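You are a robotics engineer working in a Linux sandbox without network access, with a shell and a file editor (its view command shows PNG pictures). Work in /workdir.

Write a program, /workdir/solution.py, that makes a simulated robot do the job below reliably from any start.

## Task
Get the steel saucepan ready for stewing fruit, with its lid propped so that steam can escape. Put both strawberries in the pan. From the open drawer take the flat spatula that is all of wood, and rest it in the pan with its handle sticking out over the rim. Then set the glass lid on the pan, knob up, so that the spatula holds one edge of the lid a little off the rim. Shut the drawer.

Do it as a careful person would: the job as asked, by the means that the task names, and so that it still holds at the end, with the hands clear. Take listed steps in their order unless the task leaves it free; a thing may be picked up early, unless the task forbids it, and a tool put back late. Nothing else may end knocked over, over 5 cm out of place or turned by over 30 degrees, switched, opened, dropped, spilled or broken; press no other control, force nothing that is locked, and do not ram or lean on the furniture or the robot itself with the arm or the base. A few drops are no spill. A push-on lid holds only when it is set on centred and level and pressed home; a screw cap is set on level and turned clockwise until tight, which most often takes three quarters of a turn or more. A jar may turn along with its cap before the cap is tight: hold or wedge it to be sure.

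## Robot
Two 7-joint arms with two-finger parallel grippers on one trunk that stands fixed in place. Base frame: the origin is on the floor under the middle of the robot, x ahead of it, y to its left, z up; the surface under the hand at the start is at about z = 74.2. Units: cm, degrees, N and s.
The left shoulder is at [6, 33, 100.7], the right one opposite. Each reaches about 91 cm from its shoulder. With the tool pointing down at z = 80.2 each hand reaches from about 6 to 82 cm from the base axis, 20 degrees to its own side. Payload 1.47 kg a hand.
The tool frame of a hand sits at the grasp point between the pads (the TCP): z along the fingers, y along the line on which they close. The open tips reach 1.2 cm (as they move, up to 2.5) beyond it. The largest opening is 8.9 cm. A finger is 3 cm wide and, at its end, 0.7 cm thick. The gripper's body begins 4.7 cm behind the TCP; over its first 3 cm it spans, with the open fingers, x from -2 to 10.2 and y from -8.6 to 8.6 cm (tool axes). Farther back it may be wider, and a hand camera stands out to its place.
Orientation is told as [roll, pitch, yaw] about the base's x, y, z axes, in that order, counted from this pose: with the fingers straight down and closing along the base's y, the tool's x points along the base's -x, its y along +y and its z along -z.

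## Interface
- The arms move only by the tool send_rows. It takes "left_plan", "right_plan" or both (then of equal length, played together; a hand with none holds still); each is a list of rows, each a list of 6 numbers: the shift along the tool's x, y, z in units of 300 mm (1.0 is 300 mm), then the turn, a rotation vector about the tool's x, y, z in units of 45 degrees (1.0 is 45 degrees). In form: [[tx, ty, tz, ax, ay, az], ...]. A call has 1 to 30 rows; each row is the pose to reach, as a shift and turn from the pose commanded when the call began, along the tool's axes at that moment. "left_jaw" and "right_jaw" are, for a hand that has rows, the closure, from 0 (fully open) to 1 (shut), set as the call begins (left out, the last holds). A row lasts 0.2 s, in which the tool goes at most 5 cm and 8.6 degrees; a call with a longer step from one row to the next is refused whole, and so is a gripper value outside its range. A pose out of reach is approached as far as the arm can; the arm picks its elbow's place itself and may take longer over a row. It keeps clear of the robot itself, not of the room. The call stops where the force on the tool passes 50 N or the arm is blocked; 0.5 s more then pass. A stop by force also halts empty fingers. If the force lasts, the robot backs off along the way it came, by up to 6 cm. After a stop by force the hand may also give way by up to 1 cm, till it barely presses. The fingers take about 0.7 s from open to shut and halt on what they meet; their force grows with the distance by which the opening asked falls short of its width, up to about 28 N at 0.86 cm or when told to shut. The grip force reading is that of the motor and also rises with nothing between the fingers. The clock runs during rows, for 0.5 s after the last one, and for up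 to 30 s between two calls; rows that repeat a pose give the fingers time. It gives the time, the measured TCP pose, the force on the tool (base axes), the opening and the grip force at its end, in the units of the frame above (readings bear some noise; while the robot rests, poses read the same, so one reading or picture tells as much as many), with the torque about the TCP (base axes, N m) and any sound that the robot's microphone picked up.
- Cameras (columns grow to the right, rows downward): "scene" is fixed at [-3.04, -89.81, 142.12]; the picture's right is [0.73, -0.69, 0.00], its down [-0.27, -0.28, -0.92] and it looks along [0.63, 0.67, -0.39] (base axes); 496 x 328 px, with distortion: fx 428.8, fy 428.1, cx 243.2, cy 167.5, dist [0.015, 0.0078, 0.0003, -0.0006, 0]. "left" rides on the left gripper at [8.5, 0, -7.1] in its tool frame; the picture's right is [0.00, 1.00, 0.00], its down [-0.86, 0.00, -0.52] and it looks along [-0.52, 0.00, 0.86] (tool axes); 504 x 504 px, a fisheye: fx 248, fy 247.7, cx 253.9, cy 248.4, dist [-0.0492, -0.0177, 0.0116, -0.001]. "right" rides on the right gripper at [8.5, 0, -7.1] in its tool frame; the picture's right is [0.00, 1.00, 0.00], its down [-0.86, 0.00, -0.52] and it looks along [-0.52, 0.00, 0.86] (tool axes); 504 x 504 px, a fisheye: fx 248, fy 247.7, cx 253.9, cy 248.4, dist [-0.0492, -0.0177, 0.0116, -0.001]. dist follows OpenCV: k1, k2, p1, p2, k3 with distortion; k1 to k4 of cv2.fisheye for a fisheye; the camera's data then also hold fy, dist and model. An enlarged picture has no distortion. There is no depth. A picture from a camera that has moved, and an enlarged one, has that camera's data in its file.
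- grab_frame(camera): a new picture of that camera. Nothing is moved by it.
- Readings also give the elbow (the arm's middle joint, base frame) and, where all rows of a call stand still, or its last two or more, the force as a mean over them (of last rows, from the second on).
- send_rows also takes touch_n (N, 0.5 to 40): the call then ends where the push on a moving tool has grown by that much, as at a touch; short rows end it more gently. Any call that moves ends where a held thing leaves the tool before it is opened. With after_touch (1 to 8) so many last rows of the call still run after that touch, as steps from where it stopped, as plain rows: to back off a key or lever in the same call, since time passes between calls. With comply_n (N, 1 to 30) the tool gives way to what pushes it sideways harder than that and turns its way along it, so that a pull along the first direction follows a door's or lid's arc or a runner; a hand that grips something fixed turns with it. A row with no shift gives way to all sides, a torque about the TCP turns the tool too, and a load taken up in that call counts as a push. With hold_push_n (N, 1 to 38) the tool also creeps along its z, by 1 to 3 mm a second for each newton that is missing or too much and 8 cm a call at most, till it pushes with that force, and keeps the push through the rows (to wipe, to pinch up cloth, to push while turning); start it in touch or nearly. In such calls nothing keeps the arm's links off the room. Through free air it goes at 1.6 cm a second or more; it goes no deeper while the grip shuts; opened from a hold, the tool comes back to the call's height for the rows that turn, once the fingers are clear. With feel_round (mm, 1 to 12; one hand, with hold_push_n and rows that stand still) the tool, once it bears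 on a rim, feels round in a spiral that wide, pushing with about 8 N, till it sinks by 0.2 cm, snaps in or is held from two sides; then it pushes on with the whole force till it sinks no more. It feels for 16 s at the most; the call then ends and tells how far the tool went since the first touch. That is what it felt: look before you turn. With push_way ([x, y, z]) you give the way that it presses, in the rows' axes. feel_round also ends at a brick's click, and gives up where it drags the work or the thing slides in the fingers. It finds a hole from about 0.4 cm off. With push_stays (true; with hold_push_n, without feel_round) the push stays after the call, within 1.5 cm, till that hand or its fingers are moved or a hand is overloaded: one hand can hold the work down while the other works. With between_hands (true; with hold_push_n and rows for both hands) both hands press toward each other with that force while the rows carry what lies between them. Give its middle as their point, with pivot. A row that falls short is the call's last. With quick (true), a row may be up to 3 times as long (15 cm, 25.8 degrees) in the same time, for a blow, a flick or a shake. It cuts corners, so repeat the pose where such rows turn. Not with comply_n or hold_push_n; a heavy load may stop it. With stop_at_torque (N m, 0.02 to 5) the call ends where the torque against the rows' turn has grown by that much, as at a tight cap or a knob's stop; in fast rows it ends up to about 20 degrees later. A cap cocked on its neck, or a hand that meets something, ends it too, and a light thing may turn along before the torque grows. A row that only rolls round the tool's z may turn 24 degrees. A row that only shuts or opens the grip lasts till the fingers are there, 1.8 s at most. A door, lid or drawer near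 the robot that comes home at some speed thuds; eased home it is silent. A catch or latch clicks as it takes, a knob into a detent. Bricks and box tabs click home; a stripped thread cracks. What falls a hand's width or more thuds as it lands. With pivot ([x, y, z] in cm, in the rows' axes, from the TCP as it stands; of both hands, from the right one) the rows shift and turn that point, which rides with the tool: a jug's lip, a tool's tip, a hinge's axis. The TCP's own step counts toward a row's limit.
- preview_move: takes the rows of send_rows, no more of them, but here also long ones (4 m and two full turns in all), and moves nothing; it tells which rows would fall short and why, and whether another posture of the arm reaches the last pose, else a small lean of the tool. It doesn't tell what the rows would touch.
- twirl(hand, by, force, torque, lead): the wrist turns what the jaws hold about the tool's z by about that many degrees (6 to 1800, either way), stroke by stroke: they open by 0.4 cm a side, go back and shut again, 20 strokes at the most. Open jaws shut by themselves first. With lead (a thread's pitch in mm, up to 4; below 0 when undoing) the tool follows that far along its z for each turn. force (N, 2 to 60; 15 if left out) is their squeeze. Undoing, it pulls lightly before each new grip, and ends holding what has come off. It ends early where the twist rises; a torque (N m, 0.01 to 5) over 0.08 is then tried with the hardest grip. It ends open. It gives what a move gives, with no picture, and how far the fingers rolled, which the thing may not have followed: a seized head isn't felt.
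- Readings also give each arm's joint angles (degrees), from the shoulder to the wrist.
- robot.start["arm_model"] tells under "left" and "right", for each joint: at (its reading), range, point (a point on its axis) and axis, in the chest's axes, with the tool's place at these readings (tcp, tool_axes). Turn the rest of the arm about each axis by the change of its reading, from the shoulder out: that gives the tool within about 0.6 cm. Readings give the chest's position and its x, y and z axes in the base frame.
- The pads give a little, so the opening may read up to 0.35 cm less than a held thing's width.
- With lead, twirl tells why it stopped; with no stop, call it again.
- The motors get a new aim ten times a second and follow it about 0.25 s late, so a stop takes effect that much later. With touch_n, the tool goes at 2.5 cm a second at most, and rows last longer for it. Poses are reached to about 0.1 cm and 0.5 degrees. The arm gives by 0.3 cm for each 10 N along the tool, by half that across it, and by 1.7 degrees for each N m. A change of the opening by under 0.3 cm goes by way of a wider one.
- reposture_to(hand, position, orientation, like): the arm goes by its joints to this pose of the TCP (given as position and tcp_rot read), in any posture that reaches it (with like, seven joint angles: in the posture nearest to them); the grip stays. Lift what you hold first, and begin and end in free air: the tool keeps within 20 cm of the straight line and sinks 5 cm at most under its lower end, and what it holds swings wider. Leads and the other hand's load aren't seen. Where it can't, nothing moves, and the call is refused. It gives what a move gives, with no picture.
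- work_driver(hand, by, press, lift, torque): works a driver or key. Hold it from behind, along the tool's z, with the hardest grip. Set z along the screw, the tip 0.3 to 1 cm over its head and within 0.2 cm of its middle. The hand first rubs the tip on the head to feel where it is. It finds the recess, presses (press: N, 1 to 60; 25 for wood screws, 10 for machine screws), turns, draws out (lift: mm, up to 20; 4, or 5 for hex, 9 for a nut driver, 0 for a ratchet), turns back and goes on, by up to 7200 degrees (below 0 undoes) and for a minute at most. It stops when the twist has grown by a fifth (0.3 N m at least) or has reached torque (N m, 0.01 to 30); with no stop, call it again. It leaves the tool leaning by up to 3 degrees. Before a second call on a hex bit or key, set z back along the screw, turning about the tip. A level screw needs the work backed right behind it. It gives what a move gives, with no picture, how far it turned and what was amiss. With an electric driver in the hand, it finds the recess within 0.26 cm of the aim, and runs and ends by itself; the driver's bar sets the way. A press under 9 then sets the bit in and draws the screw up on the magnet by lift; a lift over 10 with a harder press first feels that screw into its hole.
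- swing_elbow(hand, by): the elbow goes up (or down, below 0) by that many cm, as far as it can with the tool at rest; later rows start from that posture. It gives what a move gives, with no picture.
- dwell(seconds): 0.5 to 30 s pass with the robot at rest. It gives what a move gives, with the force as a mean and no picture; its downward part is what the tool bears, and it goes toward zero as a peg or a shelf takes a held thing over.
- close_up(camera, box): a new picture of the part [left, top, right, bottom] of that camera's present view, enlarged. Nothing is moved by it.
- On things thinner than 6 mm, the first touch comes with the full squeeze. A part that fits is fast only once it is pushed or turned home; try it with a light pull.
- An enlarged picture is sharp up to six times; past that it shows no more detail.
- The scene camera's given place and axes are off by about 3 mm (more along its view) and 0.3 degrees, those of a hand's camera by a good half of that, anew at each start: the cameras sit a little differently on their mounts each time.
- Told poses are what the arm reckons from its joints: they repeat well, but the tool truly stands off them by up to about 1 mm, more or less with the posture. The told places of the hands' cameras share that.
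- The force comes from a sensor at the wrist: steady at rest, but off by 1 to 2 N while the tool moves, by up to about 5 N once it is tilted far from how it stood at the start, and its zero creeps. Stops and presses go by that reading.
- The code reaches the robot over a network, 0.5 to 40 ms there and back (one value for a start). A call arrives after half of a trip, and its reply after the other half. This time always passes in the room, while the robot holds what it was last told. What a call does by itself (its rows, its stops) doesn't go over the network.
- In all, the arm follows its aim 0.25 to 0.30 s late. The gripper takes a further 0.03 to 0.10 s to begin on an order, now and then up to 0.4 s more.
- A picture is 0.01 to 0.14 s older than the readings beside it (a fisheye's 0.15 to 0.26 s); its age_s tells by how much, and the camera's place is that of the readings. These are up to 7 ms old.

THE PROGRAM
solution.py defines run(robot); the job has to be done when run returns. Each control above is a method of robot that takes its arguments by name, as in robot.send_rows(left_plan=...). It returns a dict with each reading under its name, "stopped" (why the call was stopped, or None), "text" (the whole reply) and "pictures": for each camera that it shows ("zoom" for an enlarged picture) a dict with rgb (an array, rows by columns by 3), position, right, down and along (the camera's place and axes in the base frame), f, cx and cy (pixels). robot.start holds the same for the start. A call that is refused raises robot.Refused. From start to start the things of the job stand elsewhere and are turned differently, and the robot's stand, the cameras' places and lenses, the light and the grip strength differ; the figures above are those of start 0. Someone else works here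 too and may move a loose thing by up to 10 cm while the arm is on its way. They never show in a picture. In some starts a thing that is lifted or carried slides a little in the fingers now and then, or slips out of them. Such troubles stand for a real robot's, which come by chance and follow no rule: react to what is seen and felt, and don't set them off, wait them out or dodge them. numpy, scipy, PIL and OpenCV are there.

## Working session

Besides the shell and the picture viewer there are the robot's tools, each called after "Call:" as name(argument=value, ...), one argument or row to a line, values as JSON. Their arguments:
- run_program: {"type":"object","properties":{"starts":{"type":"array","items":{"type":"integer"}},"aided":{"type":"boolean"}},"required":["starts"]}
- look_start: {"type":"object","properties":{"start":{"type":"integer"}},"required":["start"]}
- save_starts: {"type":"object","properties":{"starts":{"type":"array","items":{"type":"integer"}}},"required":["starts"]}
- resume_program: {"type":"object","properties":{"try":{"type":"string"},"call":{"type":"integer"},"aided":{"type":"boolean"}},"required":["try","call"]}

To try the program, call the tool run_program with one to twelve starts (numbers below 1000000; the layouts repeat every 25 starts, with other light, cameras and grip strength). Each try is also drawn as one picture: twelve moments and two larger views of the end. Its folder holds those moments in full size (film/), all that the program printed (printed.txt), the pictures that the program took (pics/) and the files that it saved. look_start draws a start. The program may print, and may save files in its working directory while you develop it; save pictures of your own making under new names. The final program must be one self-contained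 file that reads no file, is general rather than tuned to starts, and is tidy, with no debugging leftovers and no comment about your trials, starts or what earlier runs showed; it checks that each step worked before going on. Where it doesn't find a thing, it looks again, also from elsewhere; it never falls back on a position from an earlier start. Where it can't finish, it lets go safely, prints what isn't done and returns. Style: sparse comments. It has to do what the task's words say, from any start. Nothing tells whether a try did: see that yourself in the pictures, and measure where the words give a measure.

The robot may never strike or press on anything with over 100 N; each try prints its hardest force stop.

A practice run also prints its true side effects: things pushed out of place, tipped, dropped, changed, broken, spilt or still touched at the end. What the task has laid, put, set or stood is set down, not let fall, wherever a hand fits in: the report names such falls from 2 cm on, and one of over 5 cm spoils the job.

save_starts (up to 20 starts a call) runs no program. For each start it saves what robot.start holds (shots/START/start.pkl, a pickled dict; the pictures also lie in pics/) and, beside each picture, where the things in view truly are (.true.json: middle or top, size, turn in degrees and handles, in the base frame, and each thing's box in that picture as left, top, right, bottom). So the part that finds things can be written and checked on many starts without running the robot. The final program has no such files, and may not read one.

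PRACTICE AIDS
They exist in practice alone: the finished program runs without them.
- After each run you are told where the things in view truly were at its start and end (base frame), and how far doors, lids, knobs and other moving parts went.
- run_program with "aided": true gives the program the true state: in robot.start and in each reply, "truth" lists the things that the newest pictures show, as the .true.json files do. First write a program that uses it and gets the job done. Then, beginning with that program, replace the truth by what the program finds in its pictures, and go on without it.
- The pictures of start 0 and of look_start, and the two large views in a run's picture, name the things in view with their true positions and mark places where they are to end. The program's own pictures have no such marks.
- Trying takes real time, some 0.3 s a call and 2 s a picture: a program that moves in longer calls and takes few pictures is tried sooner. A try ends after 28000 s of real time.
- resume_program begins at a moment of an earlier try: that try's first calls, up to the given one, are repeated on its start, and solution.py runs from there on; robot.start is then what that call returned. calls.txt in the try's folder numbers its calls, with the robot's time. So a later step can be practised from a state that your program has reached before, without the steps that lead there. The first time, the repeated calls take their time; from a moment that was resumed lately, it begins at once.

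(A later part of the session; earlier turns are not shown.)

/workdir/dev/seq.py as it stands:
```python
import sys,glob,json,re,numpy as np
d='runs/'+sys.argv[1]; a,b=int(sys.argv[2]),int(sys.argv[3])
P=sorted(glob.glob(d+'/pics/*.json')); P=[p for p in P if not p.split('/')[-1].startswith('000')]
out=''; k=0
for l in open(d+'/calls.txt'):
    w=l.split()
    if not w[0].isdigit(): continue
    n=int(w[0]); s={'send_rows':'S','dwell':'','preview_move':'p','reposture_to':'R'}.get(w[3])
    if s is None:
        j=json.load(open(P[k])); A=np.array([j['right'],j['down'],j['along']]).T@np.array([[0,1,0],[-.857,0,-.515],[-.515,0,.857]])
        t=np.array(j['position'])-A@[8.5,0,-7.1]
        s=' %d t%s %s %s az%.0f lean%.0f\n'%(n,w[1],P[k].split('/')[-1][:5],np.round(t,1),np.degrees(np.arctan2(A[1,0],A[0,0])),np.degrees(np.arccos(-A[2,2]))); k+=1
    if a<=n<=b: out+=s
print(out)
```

Call:
run_program(
  starts=[412,413,414,415,416,417,418,419,420,421,423,443],
)

```text
start 412: the program ran to its end; ended at 387 s after 275 calls; force stops 0; side effects: none; picture: runs/060_start412/film.png
truly, at the start (base frame, cm): strawberry middle [75.0, 36.9, 92.6], turned 27.0 degrees; saucepan middle [71.4, 9.1, 95.9], turned -92.0 degrees; strawberry middle [76.7, 30.4, 92.3], turned 10.0 degrees; wooden spatula middle [68.6, -14.4, 74.8], turned 1.0 degrees; centre top drawer middle [55.7, 14.3, 76.5], slid to 30.0 (shut 0.0, open 46.0); saucepan lid middle [71.9, -28.1, 93.9], turned -91.0 degrees
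truly, at the end (base frame, cm): strawberry middle [69.1, 18.2, 92.6], turned -21.0 degrees; saucepan middle [71.4, 9.1, 95.9], turned -92.0 degrees; strawberry middle [73.2, 16.6, 92.8], turned -38.0 degrees; wooden spatula middle [68.4, 13.5, 99.0], turned 50.0 degrees; centre top drawer middle [85.7, 14.3, 76.5], slid to -0.0 (shut 0.0, open 46.0); saucepan lid middle [72.0, 17.7, 103.3], turned -58.0 degrees
truly, parts that move: centre top drawer slides from 0 (shut) to 460 (open) mm: 300 at the start, -0 to 300.1 on the way, -0 at the end; kitchen scale tare button slides from 0 (shut) to 2 (open) mm: -0 at the start, -0 to -0 on the way, -0 at the end; blender speed dial turns from 0 (shut) to 120 (open) degrees: 0 at the start, 0 to 0 on the way, 0 at the end; portable cooktop heat dial turns from 210 (shut) to 0 (open) degrees: 210 at the start, 210 to 210 on the way, 210 at the end; wide top drawer slides from 0 (shut) to 460 (open) mm: 0 at the start, 0 to 0 on the way, 0 at the end; toaster browning dial turns from 0 (shut) to 250 (open) degrees: 100 at the start, 100 to 100 on the way, 100 at the end; toaster cancel button slides from 0 (shut) to 2 (open) mm: -0 at the start, -0 to -0 on the way, -0 at the end
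Done.

start 413: the program ran to its end; ended at 498 s after 372 calls; force stops 0; side effects: none; picture: runs/060_start413/film.png
truly, at the start (base frame, cm): strawberry middle [88.3, 9.3, 92.6], turned 127.0 degrees; saucepan middle [75.0, -12.6, 95.9], turned -165.0 degrees; strawberry middle [60.3, 43.9, 92.3], turned -82.0 degrees; wooden spatula middle [49.9, -30.3, 74.8], turned 5.0 degrees; centre top drawer middle [50.7, -0.7, 76.5], slid to 30.0 (shut 0.0, open 46.0); saucepan lid middle [68.0, -44.1, 93.9], turned -156.0 degrees
truly, at the end (base frame, cm): strawberry middle [82.9, -11.2, 92.7], turned -160.0 degrees; saucepan middle [75.0, -12.6, 95.9], turned -165.0 degrees; strawberry middle [87.6, -9.1, 92.8], turned -166.0 degrees; wooden spatula middle [78.1, -9.1, 99.1], turned -21.0 degrees; centre top drawer middle [80.7, -0.7, 76.5], slid to -0.0 (shut 0.0, open 46.0); saucepan lid middle [83.2, -10.5, 103.5], turned -129.0 degrees
truly, parts that move: centre top drawer slides from 0 (shut) to 460 (open) mm: 300 at the start, -0 to 300 on the way, -0 at the end; kitchen scale tare button slides from 0 (shut) to 2 (open) mm: -0 at the start, -0 to -0 on the way, -0 at the end; left top drawer slides from 0 (shut) to 460 (open) mm: 0 at the start, 0 to 0 on the way, 0 at the end; portable cooktop heat dial turns from 210 (shut) to 0 (open) degrees: 210 at the start, 210 to 210 on the way, 210 at the end; pepper mill head turns from 0 (shut) to 360 (open) degrees: 0 at the start, 0 to 0 on the way, 0 at the end; blender speed dial turns from 0 (shut) to 120 (open) degrees: 0 at the start, 0 to 0 on the way, 0 at the end; toaster cancel button slides from 0 (shut) to 2 (open) mm: -0 at the start, -0 to -0 on the way,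 -0 at the end; toaster browning dial turns from 0 (shut) to 250 (open) degrees: 100 at the start, 100 to 100 on the way, 100 at the end
Done.

start 414: the program ran to its end; ended at 364 s after 271 calls; force stops 0; side effects: none; picture: runs/060_start414/film.png
truly, at the start (base frame, cm): strawberry middle [78.3, 39.8, 92.6], turned -47.0 degrees; saucepan middle [72.5, -13.9, 95.9], turned -32.0 degrees; strawberry middle [76.3, 48.1, 92.3], turned -18.0 degrees; wooden spatula middle [50.6, -26.2, 74.8], turned -178.0 degrees; centre top drawer middle [50.7, -0.7, 76.5], slid to 30.0 (shut 0.0, open 46.0); saucepan lid middle [69.2, -52.7, 93.9], turned 3.0 degrees
truly, at the end (base frame, cm): strawberry middle [67.7, -14.0, 93.1], turned -75.0 degrees; saucepan middle [72.5, -13.9, 95.9], turned -32.0 degrees; strawberry middle [66.8, -10.3, 92.8], turned -65.0 degrees; wooden spatula middle [70.3, -7.6, 99.0], turned -160.0 degrees; centre top drawer middle [80.7, -0.7, 76.5], slid to -0.0 (shut 0.0, open 46.0); saucepan lid middle [65.1, -9.6, 103.3], turned 42.0 degrees
truly, parts that move: centre top drawer slides from 0 (shut) to 460 (open) mm: 300 at the start, -0 to 300 on the way, -0 at the end; kitchen scale tare button slides from 0 (shut) to 2 (open) mm: -0 at the start, -0 to -0 on the way, -0 at the end; left top drawer slides from 0 (shut) to 460 (open) mm: 0 at the start, 0 to 0 on the way, 0 at the end; blender speed dial turns from 0 (shut) to 120 (open) degrees: 0 at the start, 0 to 0 on the way, 0 at the end; portable cooktop heat dial turns from 210 (shut) to 0 (open) degrees: 210 at the start, 210 to 210 on the way, 210 at the end; dial turns from 0 (shut) to 355 (open) degrees: 0 at the start, 0 to 0 on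 the way, 0 at the end; wide top drawer slides from 0 (shut) to 460 (open) mm: 0 at the start, 0 to 0 on the way, 0 at the end; middle drawer slides from 0 (shut) to 460 (open) mm: 0 at the start, 0 to 0 on the way, 0 at the end
rest_spatula: something is in the spatula's way
Done.

start 415: the program ran to its end; ended at 361 s after 266 calls; force stops 0; side effects: none; picture: runs/060_start415/film.png
truly, at the start (base frame, cm): strawberry middle [64.4, 59.8, 92.6], turned -118.0 degrees; saucepan middle [67.7, 21.1, 95.9], turned -79.0 degrees; strawberry middle [78.3, 47.3, 92.3], turned -152.0 degrees; wooden spatula middle [44.7, -21.3, 74.8], turned -174.0 degrees; centre top drawer middle [45.7, 9.3, 76.5], slid to 30.0 (shut 0.0, open 46.0); saucepan lid middle [68.5, -22.3, 93.9], turned -154.0 degrees
truly, at the end (base frame, cm): strawberry middle [65.3, 29.5, 92.6], turned 175.0 degrees; saucepan middle [67.7, 21.1, 95.9], turned -79.0 degrees; strawberry middle [68.6, 27.4, 92.8], turned 141.0 degrees; wooden spatula middle [63.0, 25.2, 99.0], turned 51.0 degrees; centre top drawer middle [75.7, 9.3, 76.5], slid to -0.0 (shut 0.0, open 46.0); saucepan lid middle [66.5, 29.5, 103.3], turned -119.0 degrees
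truly, parts that move: centre top drawer slides from 0 (shut) to 460 (open) mm: 300 at the start, -0 to 300 on the way, -0 at the end; kitchen scale tare button slides from 0 (shut) to 2 (open) mm: -0 at the start, -0 to -0 on the way, -0 at the end; left top drawer slides from 0 (shut) to 460 (open) mm: 0 at the start, 0 to 0 on the way, 0 at the end; blender speed dial turns from 0 (shut) to 120 (open) degrees: 0 at the start, 0 to 0 on the way, 0 at the end; portable cooktop heat dial turns from 210 (shut) to 0 (open) degrees: 210 at the start, 210 to 210 on the way, 210 at the end; dial turns from 0 (shut) to 355 (open) degrees: 0 at the start, 0 to 0 on the way, 0 at the end; wide top drawer slides from 0 (shut) to 460 (open) mm: 0 at the start, 0 to 0 on the way, 0 at the end; toaster cancel button slides from 0 (shut) to 2 (open) mm: -0 at the start, -0 to -0 on the way, -0 at the end
Done.

start 416: the program ran to its end; ended at 353 s after 248 calls; force stops 0; side effects: none; picture: runs/060_start416/film.png
truly, at the start (base frame, cm): strawberry middle [70.9, 15.8, 92.6], turned 86.0 degrees; saucepan middle [80.8, -8.3, 95.9], turned -97.0 degrees; strawberry middle [74.2, 36.3, 92.3], turned 87.0 degrees; wooden spatula middle [59.8, -30.7, 74.8], turned -5.0 degrees; centre top drawer middle [50.7, -0.7, 76.5], slid to 30.0 (shut 0.0, open 46.0); saucepan lid middle [67.8, -47.8, 93.9], turned 95.0 degrees
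truly, at the end (base frame, cm): saucepan middle [80.8, -8.3, 95.9], turned -97.0 degrees; wooden spatula middle [78.4, -4.0, 99.1], turned 51.0 degrees; centre top drawer middle [80.7, -0.7, 76.5], slid to -0.0 (shut 0.0, open 46.0); saucepan lid middle [82.1, 0.3, 103.3], turned 132.0 degrees
truly, parts that move: centre top drawer slides from 0 (shut) to 460 (open) mm: 300 at the start, -0 to 300 on the way, -0 at the end; portable cooktop heat dial turns from 210 (shut) to 0 (open) degrees: 210 at the start, 210 to 210 on the way, 210 at the end; blender speed dial turns from 0 (shut) to 120 (open) degrees: 0 at the start, 0 to 0 on the way, 0 at the end; kitchen scale tare button slides from 0 (shut) to 2 (open) mm: -0 at the start, -0 to -0 on the way, -0 at the end; wide top drawer slides from 0 (shut) to 460 (open) mm: 0 at the start, 0 to 0 on the way, 0 at the end; toaster cancel button slides from 0 (shut) to 2 (open) mm: -0 at the start, -0 to -0 on the way, -0 at the end; toaster browning dial turns from 0 (shut) to 250 (open) degrees: 100 at the start, 100 to 100 on the way, 100 at the end
Done.

start 417: the program ran to its end; ended at 323 s after 259 calls; force stops 0; side effects: none; picture: runs/060_start417/film.png
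truly, at the start (base frame, cm): strawberry middle [56.4, 12.3, 92.6], turned -171.0 degrees; saucepan middle [68.7, -10.7, 95.9], turned 23.0 degrees; strawberry middle [64.9, 43.0, 92.3], turned 34.0 degrees; wooden spatula middle [47.3, -24.1, 74.8], turned -10.0 degrees; centre top drawer middle [45.7, 4.3, 76.5], slid to 30.0 (shut 0.0, open 46.0); saucepan lid middle [70.5, -51.5, 93.9], turned 106.0 degrees
truly, at the end (base frame, cm): strawberry middle [62.9, -15.8, 92.6], turned 137.0 degrees; saucepan middle [68.7, -10.7, 95.9], turned 23.0 degrees; strawberry middle [60.9, -18.9, 92.8], turned -86.0 degrees; wooden spatula middle [56.2, -16.1, 99.1], turned 30.0 degrees; centre top drawer middle [75.7, 4.3, 76.5], slid to -0.0 (shut 0.0, open 46.0); saucepan lid middle [60.4, -13.6, 103.5], turned 138.0 degrees
truly, parts that move: centre top drawer slides from 0 (shut) to 460 (open) mm: 300 at the start, -0 to 300 on the way, -0 at the end; portable cooktop heat dial turns from 210 (shut) to 0 (open) degrees: 210 at the start, 210 to 210 on the way, 210 at the end; kitchen scale tare button slides from 0 (shut) to 2 (open) mm: -0 at the start, -0 to -0 on the way, -0 at the end; blender speed dial turns from 0 (shut) to 120 (open) degrees: 0 at the start, 0 to 0 on the way, 0 at the end; toaster browning dial turns from 0 (shut) to 250 (open) degrees: 100 at the start, 100 to 100 on the way, 100 at the end; toaster lever slides from 0 (shut) to 76 (open) mm: -0 at the start, -0 to -0 on the way, -0 at the end; wide top drawer slides from 0 (shut) to 460 (open) mm: 0 at the start, 0 to 0 on the way, 0 at the end
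rest_spatula: the right hand lost what it held
Done.

start 418: the program ran to its end; ended at 303 s after 228 calls; force stops 0; side effects: none; picture: runs/060_start418/film.png
truly, at the start (base frame, cm): strawberry middle [63.1, 18.0, 92.6], turned -86.0 degrees; saucepan middle [66.0, -9.4, 95.9], turned 63.0 degrees; strawberry middle [83.6, 49.5, 92.3], turned -124.0 degrees; wooden spatula middle [43.0, -13.4, 74.8], turned -11.0 degrees; centre top drawer middle [45.7, 14.3, 76.5], slid to 30.0 (shut 0.0, open 46.0); saucepan lid middle [74.3, -52.6, 93.9], turned -145.0 degrees
truly, at the end (base frame, cm): strawberry middle [65.0, -22.2, 92.6], turned -49.0 degrees; saucepan middle [66.0, -9.4, 95.9], turned 63.0 degrees; strawberry middle [63.4, -19.2, 92.8], turned 150.0 degrees; wooden spatula middle [57.3, -18.3, 98.9], turned 19.0 degrees; centre top drawer middle [75.7, 14.3, 76.5], slid to -0.0 (shut 0.0, open 46.0); saucepan lid middle [62.6, -16.8, 103.3], turned -113.0 degrees
truly, parts that move: centre top drawer slides from 0 (shut) to 460 (open) mm: 300 at the start, -0 to 300 on the way, -0 at the end; portable cooktop heat dial turns from 210 (shut) to 0 (open) degrees: 210 at the start, 210 to 210 on the way, 210 at the end; toaster cancel button slides from 0 (shut) to 2 (open) mm: -0 at the start, -0 to -0 on the way, -0 at the end; kitchen scale tare button slides from 0 (shut) to 2 (open) mm: -0 at the start, -0 to -0 on the way, -0 at the end; blender speed dial turns from 0 (shut) to 120 (open) degrees: 0 at the start, 0 to 0 on the way, 0 at the end; dial turns from 0 (shut) to 355 (open) degrees: 0 at the start, 0 to 0 on the way, 0 at the end; toaster browning dial turns from 0 (shut) to 250 (open) degrees: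 100 at the start, 100 to 100 on the way, 100 at the end; wide top drawer slides from 0 (shut) to 460 (open) mm: 0 at the start, 0 to 0 on the way, 0 at the end
Done.

start 419: the program ran to its end; ended at 345 s after 265 calls; force stops 0; side effects: none; picture: runs/060_start419/film.png
truly, at the start (base frame, cm): strawberry middle [55.5, 39.5, 92.6], turned 104.0 degrees; saucepan middle [70.4, 2.8, 95.9], turned -88.0 degrees; strawberry middle [74.7, 45.8, 92.3], turned -65.0 degrees; wooden spatula middle [49.0, -12.0, 74.8], turned 0.0 degrees; centre top drawer middle [45.7, 14.3, 76.5], slid to 30.0 (shut 0.0, open 46.0); saucepan lid middle [67.3, -29.5, 93.9], turned 36.0 degrees
truly, at the end (base frame, cm): strawberry middle [69.5, 11.2, 93.1], turned 153.0 degrees; saucepan middle [70.4, 2.8, 95.9], turned -88.0 degrees; strawberry middle [72.6, 8.5, 92.8], turned -66.0 degrees; wooden spatula middle [66.2, 7.7, 99.0], turned 40.0 degrees; centre top drawer middle [75.7, 14.3, 76.5], slid to -0.0 (shut 0.0, open 46.0); saucepan lid middle [69.8, 11.1, 103.5], turned 64.0 degrees
truly, parts that move: centre top drawer slides from 0 (shut) to 460 (open) mm: 300 at the start, -0 to 300 on the way, -0 at the end; kitchen scale tare button slides from 0 (shut) to 2 (open) mm: -0 at the start, -0 to -0 on the way, -0 at the end; portable cooktop heat dial turns from 210 (shut) to 0 (open) degrees: 210 at the start, 210 to 210 on the way, 210 at the end; blender speed dial turns from 0 (shut) to 120 (open) degrees: 0 at the start, 0 to 0 on the way, 0 at the end; dial turns from 0 (shut) to 355 (open) degrees: 0 at the start, 0 to 0 on the way, 0 at the end; wide top drawer slides from 0 (shut) to 460 (open) mm: 0 at the start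, 0 to 0 on the way, 0 at the end; toaster browning dial turns from 0 (shut) to 250 (open) degrees: 100 at the start, 100 to 100 on the way, 100 at the end; toaster cancel button slides from 0 (shut) to 2 (open) mm: -0 at the start, -0 to -0 on the way, -0 at the end
Done.

start 420: the program ran to its end; ended at 282 s after 219 calls; force stops 0; side effects: none; picture: runs/060_start420/film.png
truly, at the start (base frame, cm): strawberry middle [70.3, 23.8, 92.6], turned -21.0 degrees; saucepan middle [63.0, -12.8, 95.9], turned -90.0 degrees; strawberry middle [60.5, 41.0, 92.3], turned 110.0 degrees; wooden spatula middle [44.0, -22.0, 74.8], turned 0.0 degrees; centre top drawer middle [40.7, 4.3, 76.5], slid to 30.0 (shut 0.0, open 46.0); saucepan lid middle [59.0, -45.9, 93.9], turned -125.0 degrees
truly, at the end (base frame, cm): strawberry middle [64.4, -7.7, 92.9], turned -62.0 degrees; saucepan middle [63.0, -12.8, 95.9], turned -90.0 degrees; strawberry middle [62.3, -4.8, 92.8], turned 144.0 degrees; wooden spatula middle [58.6, -7.2, 99.0], turned 30.0 degrees; centre top drawer middle [70.7, 4.3, 76.5], slid to -0.0 (shut 0.0, open 46.0); saucepan lid middle [63.2, -4.4, 103.4], turned -84.0 degrees
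truly, parts that move: centre top drawer slides from 0 (shut) to 460 (open) mm: 300 at the start, -0 to 300 on the way, -0 at the end; kitchen scale tare button slides from 0 (shut) to 2 (open) mm: -0 at the start, -0 to -0 on the way, -0 at the end; blender speed dial turns from 0 (shut) to 120 (open) degrees: 0 at the start, 0 to 0 on the way, 0 at the end; portable cooktop heat dial turns from 210 (shut) to 0 (open) degrees: 210 at the start, 210 to 210 on the way, 210 at the end; toaster browning dial turns from 0 (shut) to 250 (open) degrees: 100 at the start, 100 to 100 on the way, 100 at the end; wide top drawer slides from 0 (shut) to 460 (open) mm: 0 at the start, 0 to 0 on the way, 0 at the end
Done.

start 421: the program ran to its end; ended at 455 s after 336 calls; force stops 0; side effects: none; picture: runs/060_start421/film.png
truly, at the start (base frame, cm): strawberry middle [85.6, 41.3, 92.6], turned -162.0 degrees; saucepan middle [71.4, -13.0, 95.9], turned 175.0 degrees; strawberry middle [82.5, 17.3, 92.3], turned -50.0 degrees; wooden spatula middle [50.0, -37.3, 74.8], turned 4.0 degrees; centre top drawer middle [50.7, -10.7, 76.5], slid to 30.0 (shut 0.0, open 46.0); saucepan lid middle [69.1, -43.8, 93.9], turned 130.0 degrees
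truly, at the end (base frame, cm): strawberry middle [85.6, -15.0, 93.2], turned 164.0 degrees; saucepan middle [71.4, -13.0, 95.9], turned 175.0 degrees; strawberry middle [81.1, -13.0, 92.8], turned 14.0 degrees; wooden spatula middle [77.1, -18.1, 99.0], turned 61.0 degrees; centre top drawer middle [80.7, -10.7, 76.5], slid to -0.0 (shut 0.0, open 46.0); saucepan lid middle [79.9, -13.3, 103.3], turned 154.0 degrees
truly, parts that move: centre top drawer slides from 0 (shut) to 460 (open) mm: 300 at the start, -0 to 300 on the way, -0 at the end; kitchen scale tare button slides from 0 (shut) to 2 (open) mm: -0 at the start, -0 to -0 on the way, -0 at the end; blender speed dial turns from 0 (shut) to 120 (open) degrees: 0 at the start, 0 to 0 on the way, 0 at the end; dial turns from 0 (shut) to 355 (open) degrees: 0 at the start, 0 to 0 on the way, 0 at the end; portable cooktop heat dial turns from 210 (shut) to 0 (open) degrees: 210 at the start, 210 to 210 on the way, 210 at the end; left top drawer slides from 0 (shut) to 460 (open) mm: 0 at the start, 0 to 0 on the way, 0 at the end; pepper mill head turns from 0 (shut) to 360 (open) degrees: 0 at the start, 0 to 0 on the way, 0 at the end; toaster cancel button slides from 0 (shut) to 2 (open) mm: -0 at the start, -0 to -0 on the way, -0 at the end
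Done.

start 423: the program ran to its end; ended at 429 s after 312 calls; force stops 0; side effects: none; picture: runs/060_start423/film.png
truly, at the start (base frame, cm): strawberry middle [72.9, 41.9, 92.6], turned -24.0 degrees; saucepan middle [72.6, -2.8, 95.9], turned 87.0 degrees; strawberry middle [81.1, 48.9, 92.3], turned -57.0 degrees; wooden spatula middle [58.6, -34.6, 74.8], turned -173.0 degrees; centre top drawer middle [55.7, -5.7, 76.5], slid to 30.0 (shut 0.0, open 46.0); saucepan lid middle [80.6, -54.4, 93.9], turned -78.0 degrees
truly, at the end (base frame, cm): strawberry middle [75.1, -13.2, 92.6], turned -44.0 degrees; saucepan middle [72.6, -2.8, 95.9], turned 87.0 degrees; strawberry middle [69.5, -11.2, 92.8], turned -21.0 degrees; wooden spatula middle [68.7, -14.9, 99.0], turned 50.0 degrees; centre top drawer middle [85.7, -5.7, 76.5], slid to -0.0 (shut 0.0, open 46.0); saucepan lid middle [72.3, -10.9, 103.4], turned -44.0 degrees
truly, parts that move: centre top drawer slides from 0 (shut) to 460 (open) mm: 300 at the start, -0 to 300 on the way, -0 at the end; kitchen scale tare button slides from 0 (shut) to 2 (open) mm: -0 at the start, -0 to -0 on the way, -0 at the end; left top drawer slides from 0 (shut) to 460 (open) mm: 0 at the start, 0 to 0 on the way, 0 at the end; portable cooktop heat dial turns from 210 (shut) to 0 (open) degrees: 210 at the start, 210 to 210 on the way, 210 at the end; middle drawer slides from 0 (shut) to 460 (open) mm: 0 at the start, 0 to 0 on the way, 0 at the end; blender speed dial turns from 0 (shut) to 120 (open) degrees: 0 at the start, 0 to 0 on the way, 0 at the end; dial turns from 0 (shut) to 355 (open) degrees: 0 at the start, 0 to 0 on the way, 0 at the end; toaster lever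 slides from 0 (shut) to 76 (open) mm: -0 at the start, -0 to -0 on the way, -0 at the end
Done.

start 443: the program ran to its end; ended at 293 s after 214 calls; force stops 0; side effects: none; picture: runs/060_start443/film.png
truly, at the start (base frame, cm): strawberry middle [63.1, 18.0, 92.6], turned -86.0 degrees; saucepan middle [66.0, -9.4, 95.9], turned 63.0 degrees; strawberry middle [83.6, 49.5, 92.3], turned -124.0 degrees; wooden spatula middle [43.0, -13.4, 74.8], turned -11.0 degrees; centre top drawer middle [45.7, 14.3, 76.5], slid to 30.0 (shut 0.0, open 46.0); saucepan lid middle [74.3, -52.6, 93.9], turned -145.0 degrees
truly, at the end (base frame, cm): strawberry middle [65.1, -22.0, 92.6], turned -52.0 degrees; saucepan middle [66.0, -9.4, 95.9], turned 63.0 degrees; strawberry middle [63.9, -18.5, 92.8], turned 127.0 degrees; wooden spatula middle [57.8, -19.4, 99.0], turned 31.0 degrees; centre top drawer middle [75.7, 14.3, 76.5], slid to -0.0 (shut 0.0, open 46.0); saucepan lid middle [62.2, -17.5, 103.5], turned -118.0 degrees
truly, parts that move: centre top drawer slides from 0 (shut) to 460 (open) mm: 300 at the start, -0 to 300 on the way, -0 at the end; portable cooktop heat dial turns from 210 (shut) to 0 (open) degrees: 210 at the start, 210 to 210 on the way, 210 at the end; toaster cancel button slides from 0 (shut) to 2 (open) mm: -0 at the start, -0 to -0 on the way, -0 at the end; blender speed dial turns from 0 (shut) to 120 (open) degrees: 0 at the start, 0 to 0 on the way, 0 at the end; kitchen scale tare button slides from 0 (shut) to 2 (open) mm: -0 at the start, -0 to -0 on the way, -0 at the end; dial turns from 0 (shut) to 355 (open) degrees: 0 at the start, 0 to 0 on the way, 0 at the end; toaster browning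 dial turns from 0 (shut) to 250 (open) degrees: 100 at the start, 100 to 100 on the way, 100 at the end; wide top drawer slides from 0 (shut) to 460 (open) mm: 0 at the start, 0 to 0 on the way, 0 at the end
Done.
```

```bash
cd /workdir; python - <<'E'
import glob,cv2,numpy as np
tiles=[]
D=[(d,-1) for d in sorted(glob.glob('runs/060*'))]+[('runs/060_start416',-5)]+[('runs/058_start%d'%s,-1) for s in (324,340,365)]
for d,k in D:
    im=cv2.imread(sorted(glob.glob(d+'/pics/*right.png'))[k])[55:305,127:377].copy()
    cv2.putText(im,d.split('start')[1]+(' before lid' if k!=-1 else ''),(5,22),0,0.7,(255,0,0),2); tiles.append(im)
cv2.imwrite('v/ends2.png',np.vstack([np.hstack(tiles[i:i+4]) for i in range(0,16,4)]))
E
python -W ignore dev/seq.py 060_start414 160 250
```

```text
pS 163 t195.7 191_r [ 44.8 -26.4  83.8] az1 lean5
SSS 168 t202.7 197_r [ 44.9 -26.4  77. ] az2 lean5
SSpS 174 t216.0 204_r [ 68.5  -8.3 106.3] az20 lean12
 176 t217.1 206_l [ 52.7  17.7 114.6] az-29 lean64
SSSpSSSSSSpS 190 t248.4 222_r [ 56.1 -15.4 114.4] az1 lean26
 192 t249.6 224_l [ 52.7  17.7 114.6] az-29 lean64
pS 196 t251.6 228_l [ 52.3  17.6 114.6] az-29 lean64
pS 200 t254.4 232_r [ 41.2 -26.1 105. ] az0 lean12
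pS 204 t256.7 236_r [ 46.2 -18.1 105. ] az0 lean1
pS 208 t259.1 241_r [ 46.2 -34.1 105. ] az0 lean1
pS 212 t264.2 245_r [ 44.8 -26.5  83.9] az2 lean5
SSS 217 t271.3 250_r [ 45.  -26.6  77. ] az2 lean5
SSpS 223 t285.0 257_r [ 67.9  -8.4 106.3] az20 lean12
 225 t286.1 259_l [ 52.3  17.6 114.6] az-29 lean64
SSSSpS 233 t296.8 268_r [ 55.7 -15.6 114.4] az1 lean27
 235 t297.9 270_l [ 52.3  17.6 114.6] az-29 lean64
pS 239 t302.6 275_r [ 68.4 -52.4 103.8] az-17 lean10
S 242 t308.3 278_r [ 69.  -52.6  96.8] az-17 lean10
SSpS 248 t316.7 284_r [ 64.9  -9.7 111.4] az21 lean17
 250 t317.8 286_l [ 52.3  17.6 114.6] az-29 lean64
```

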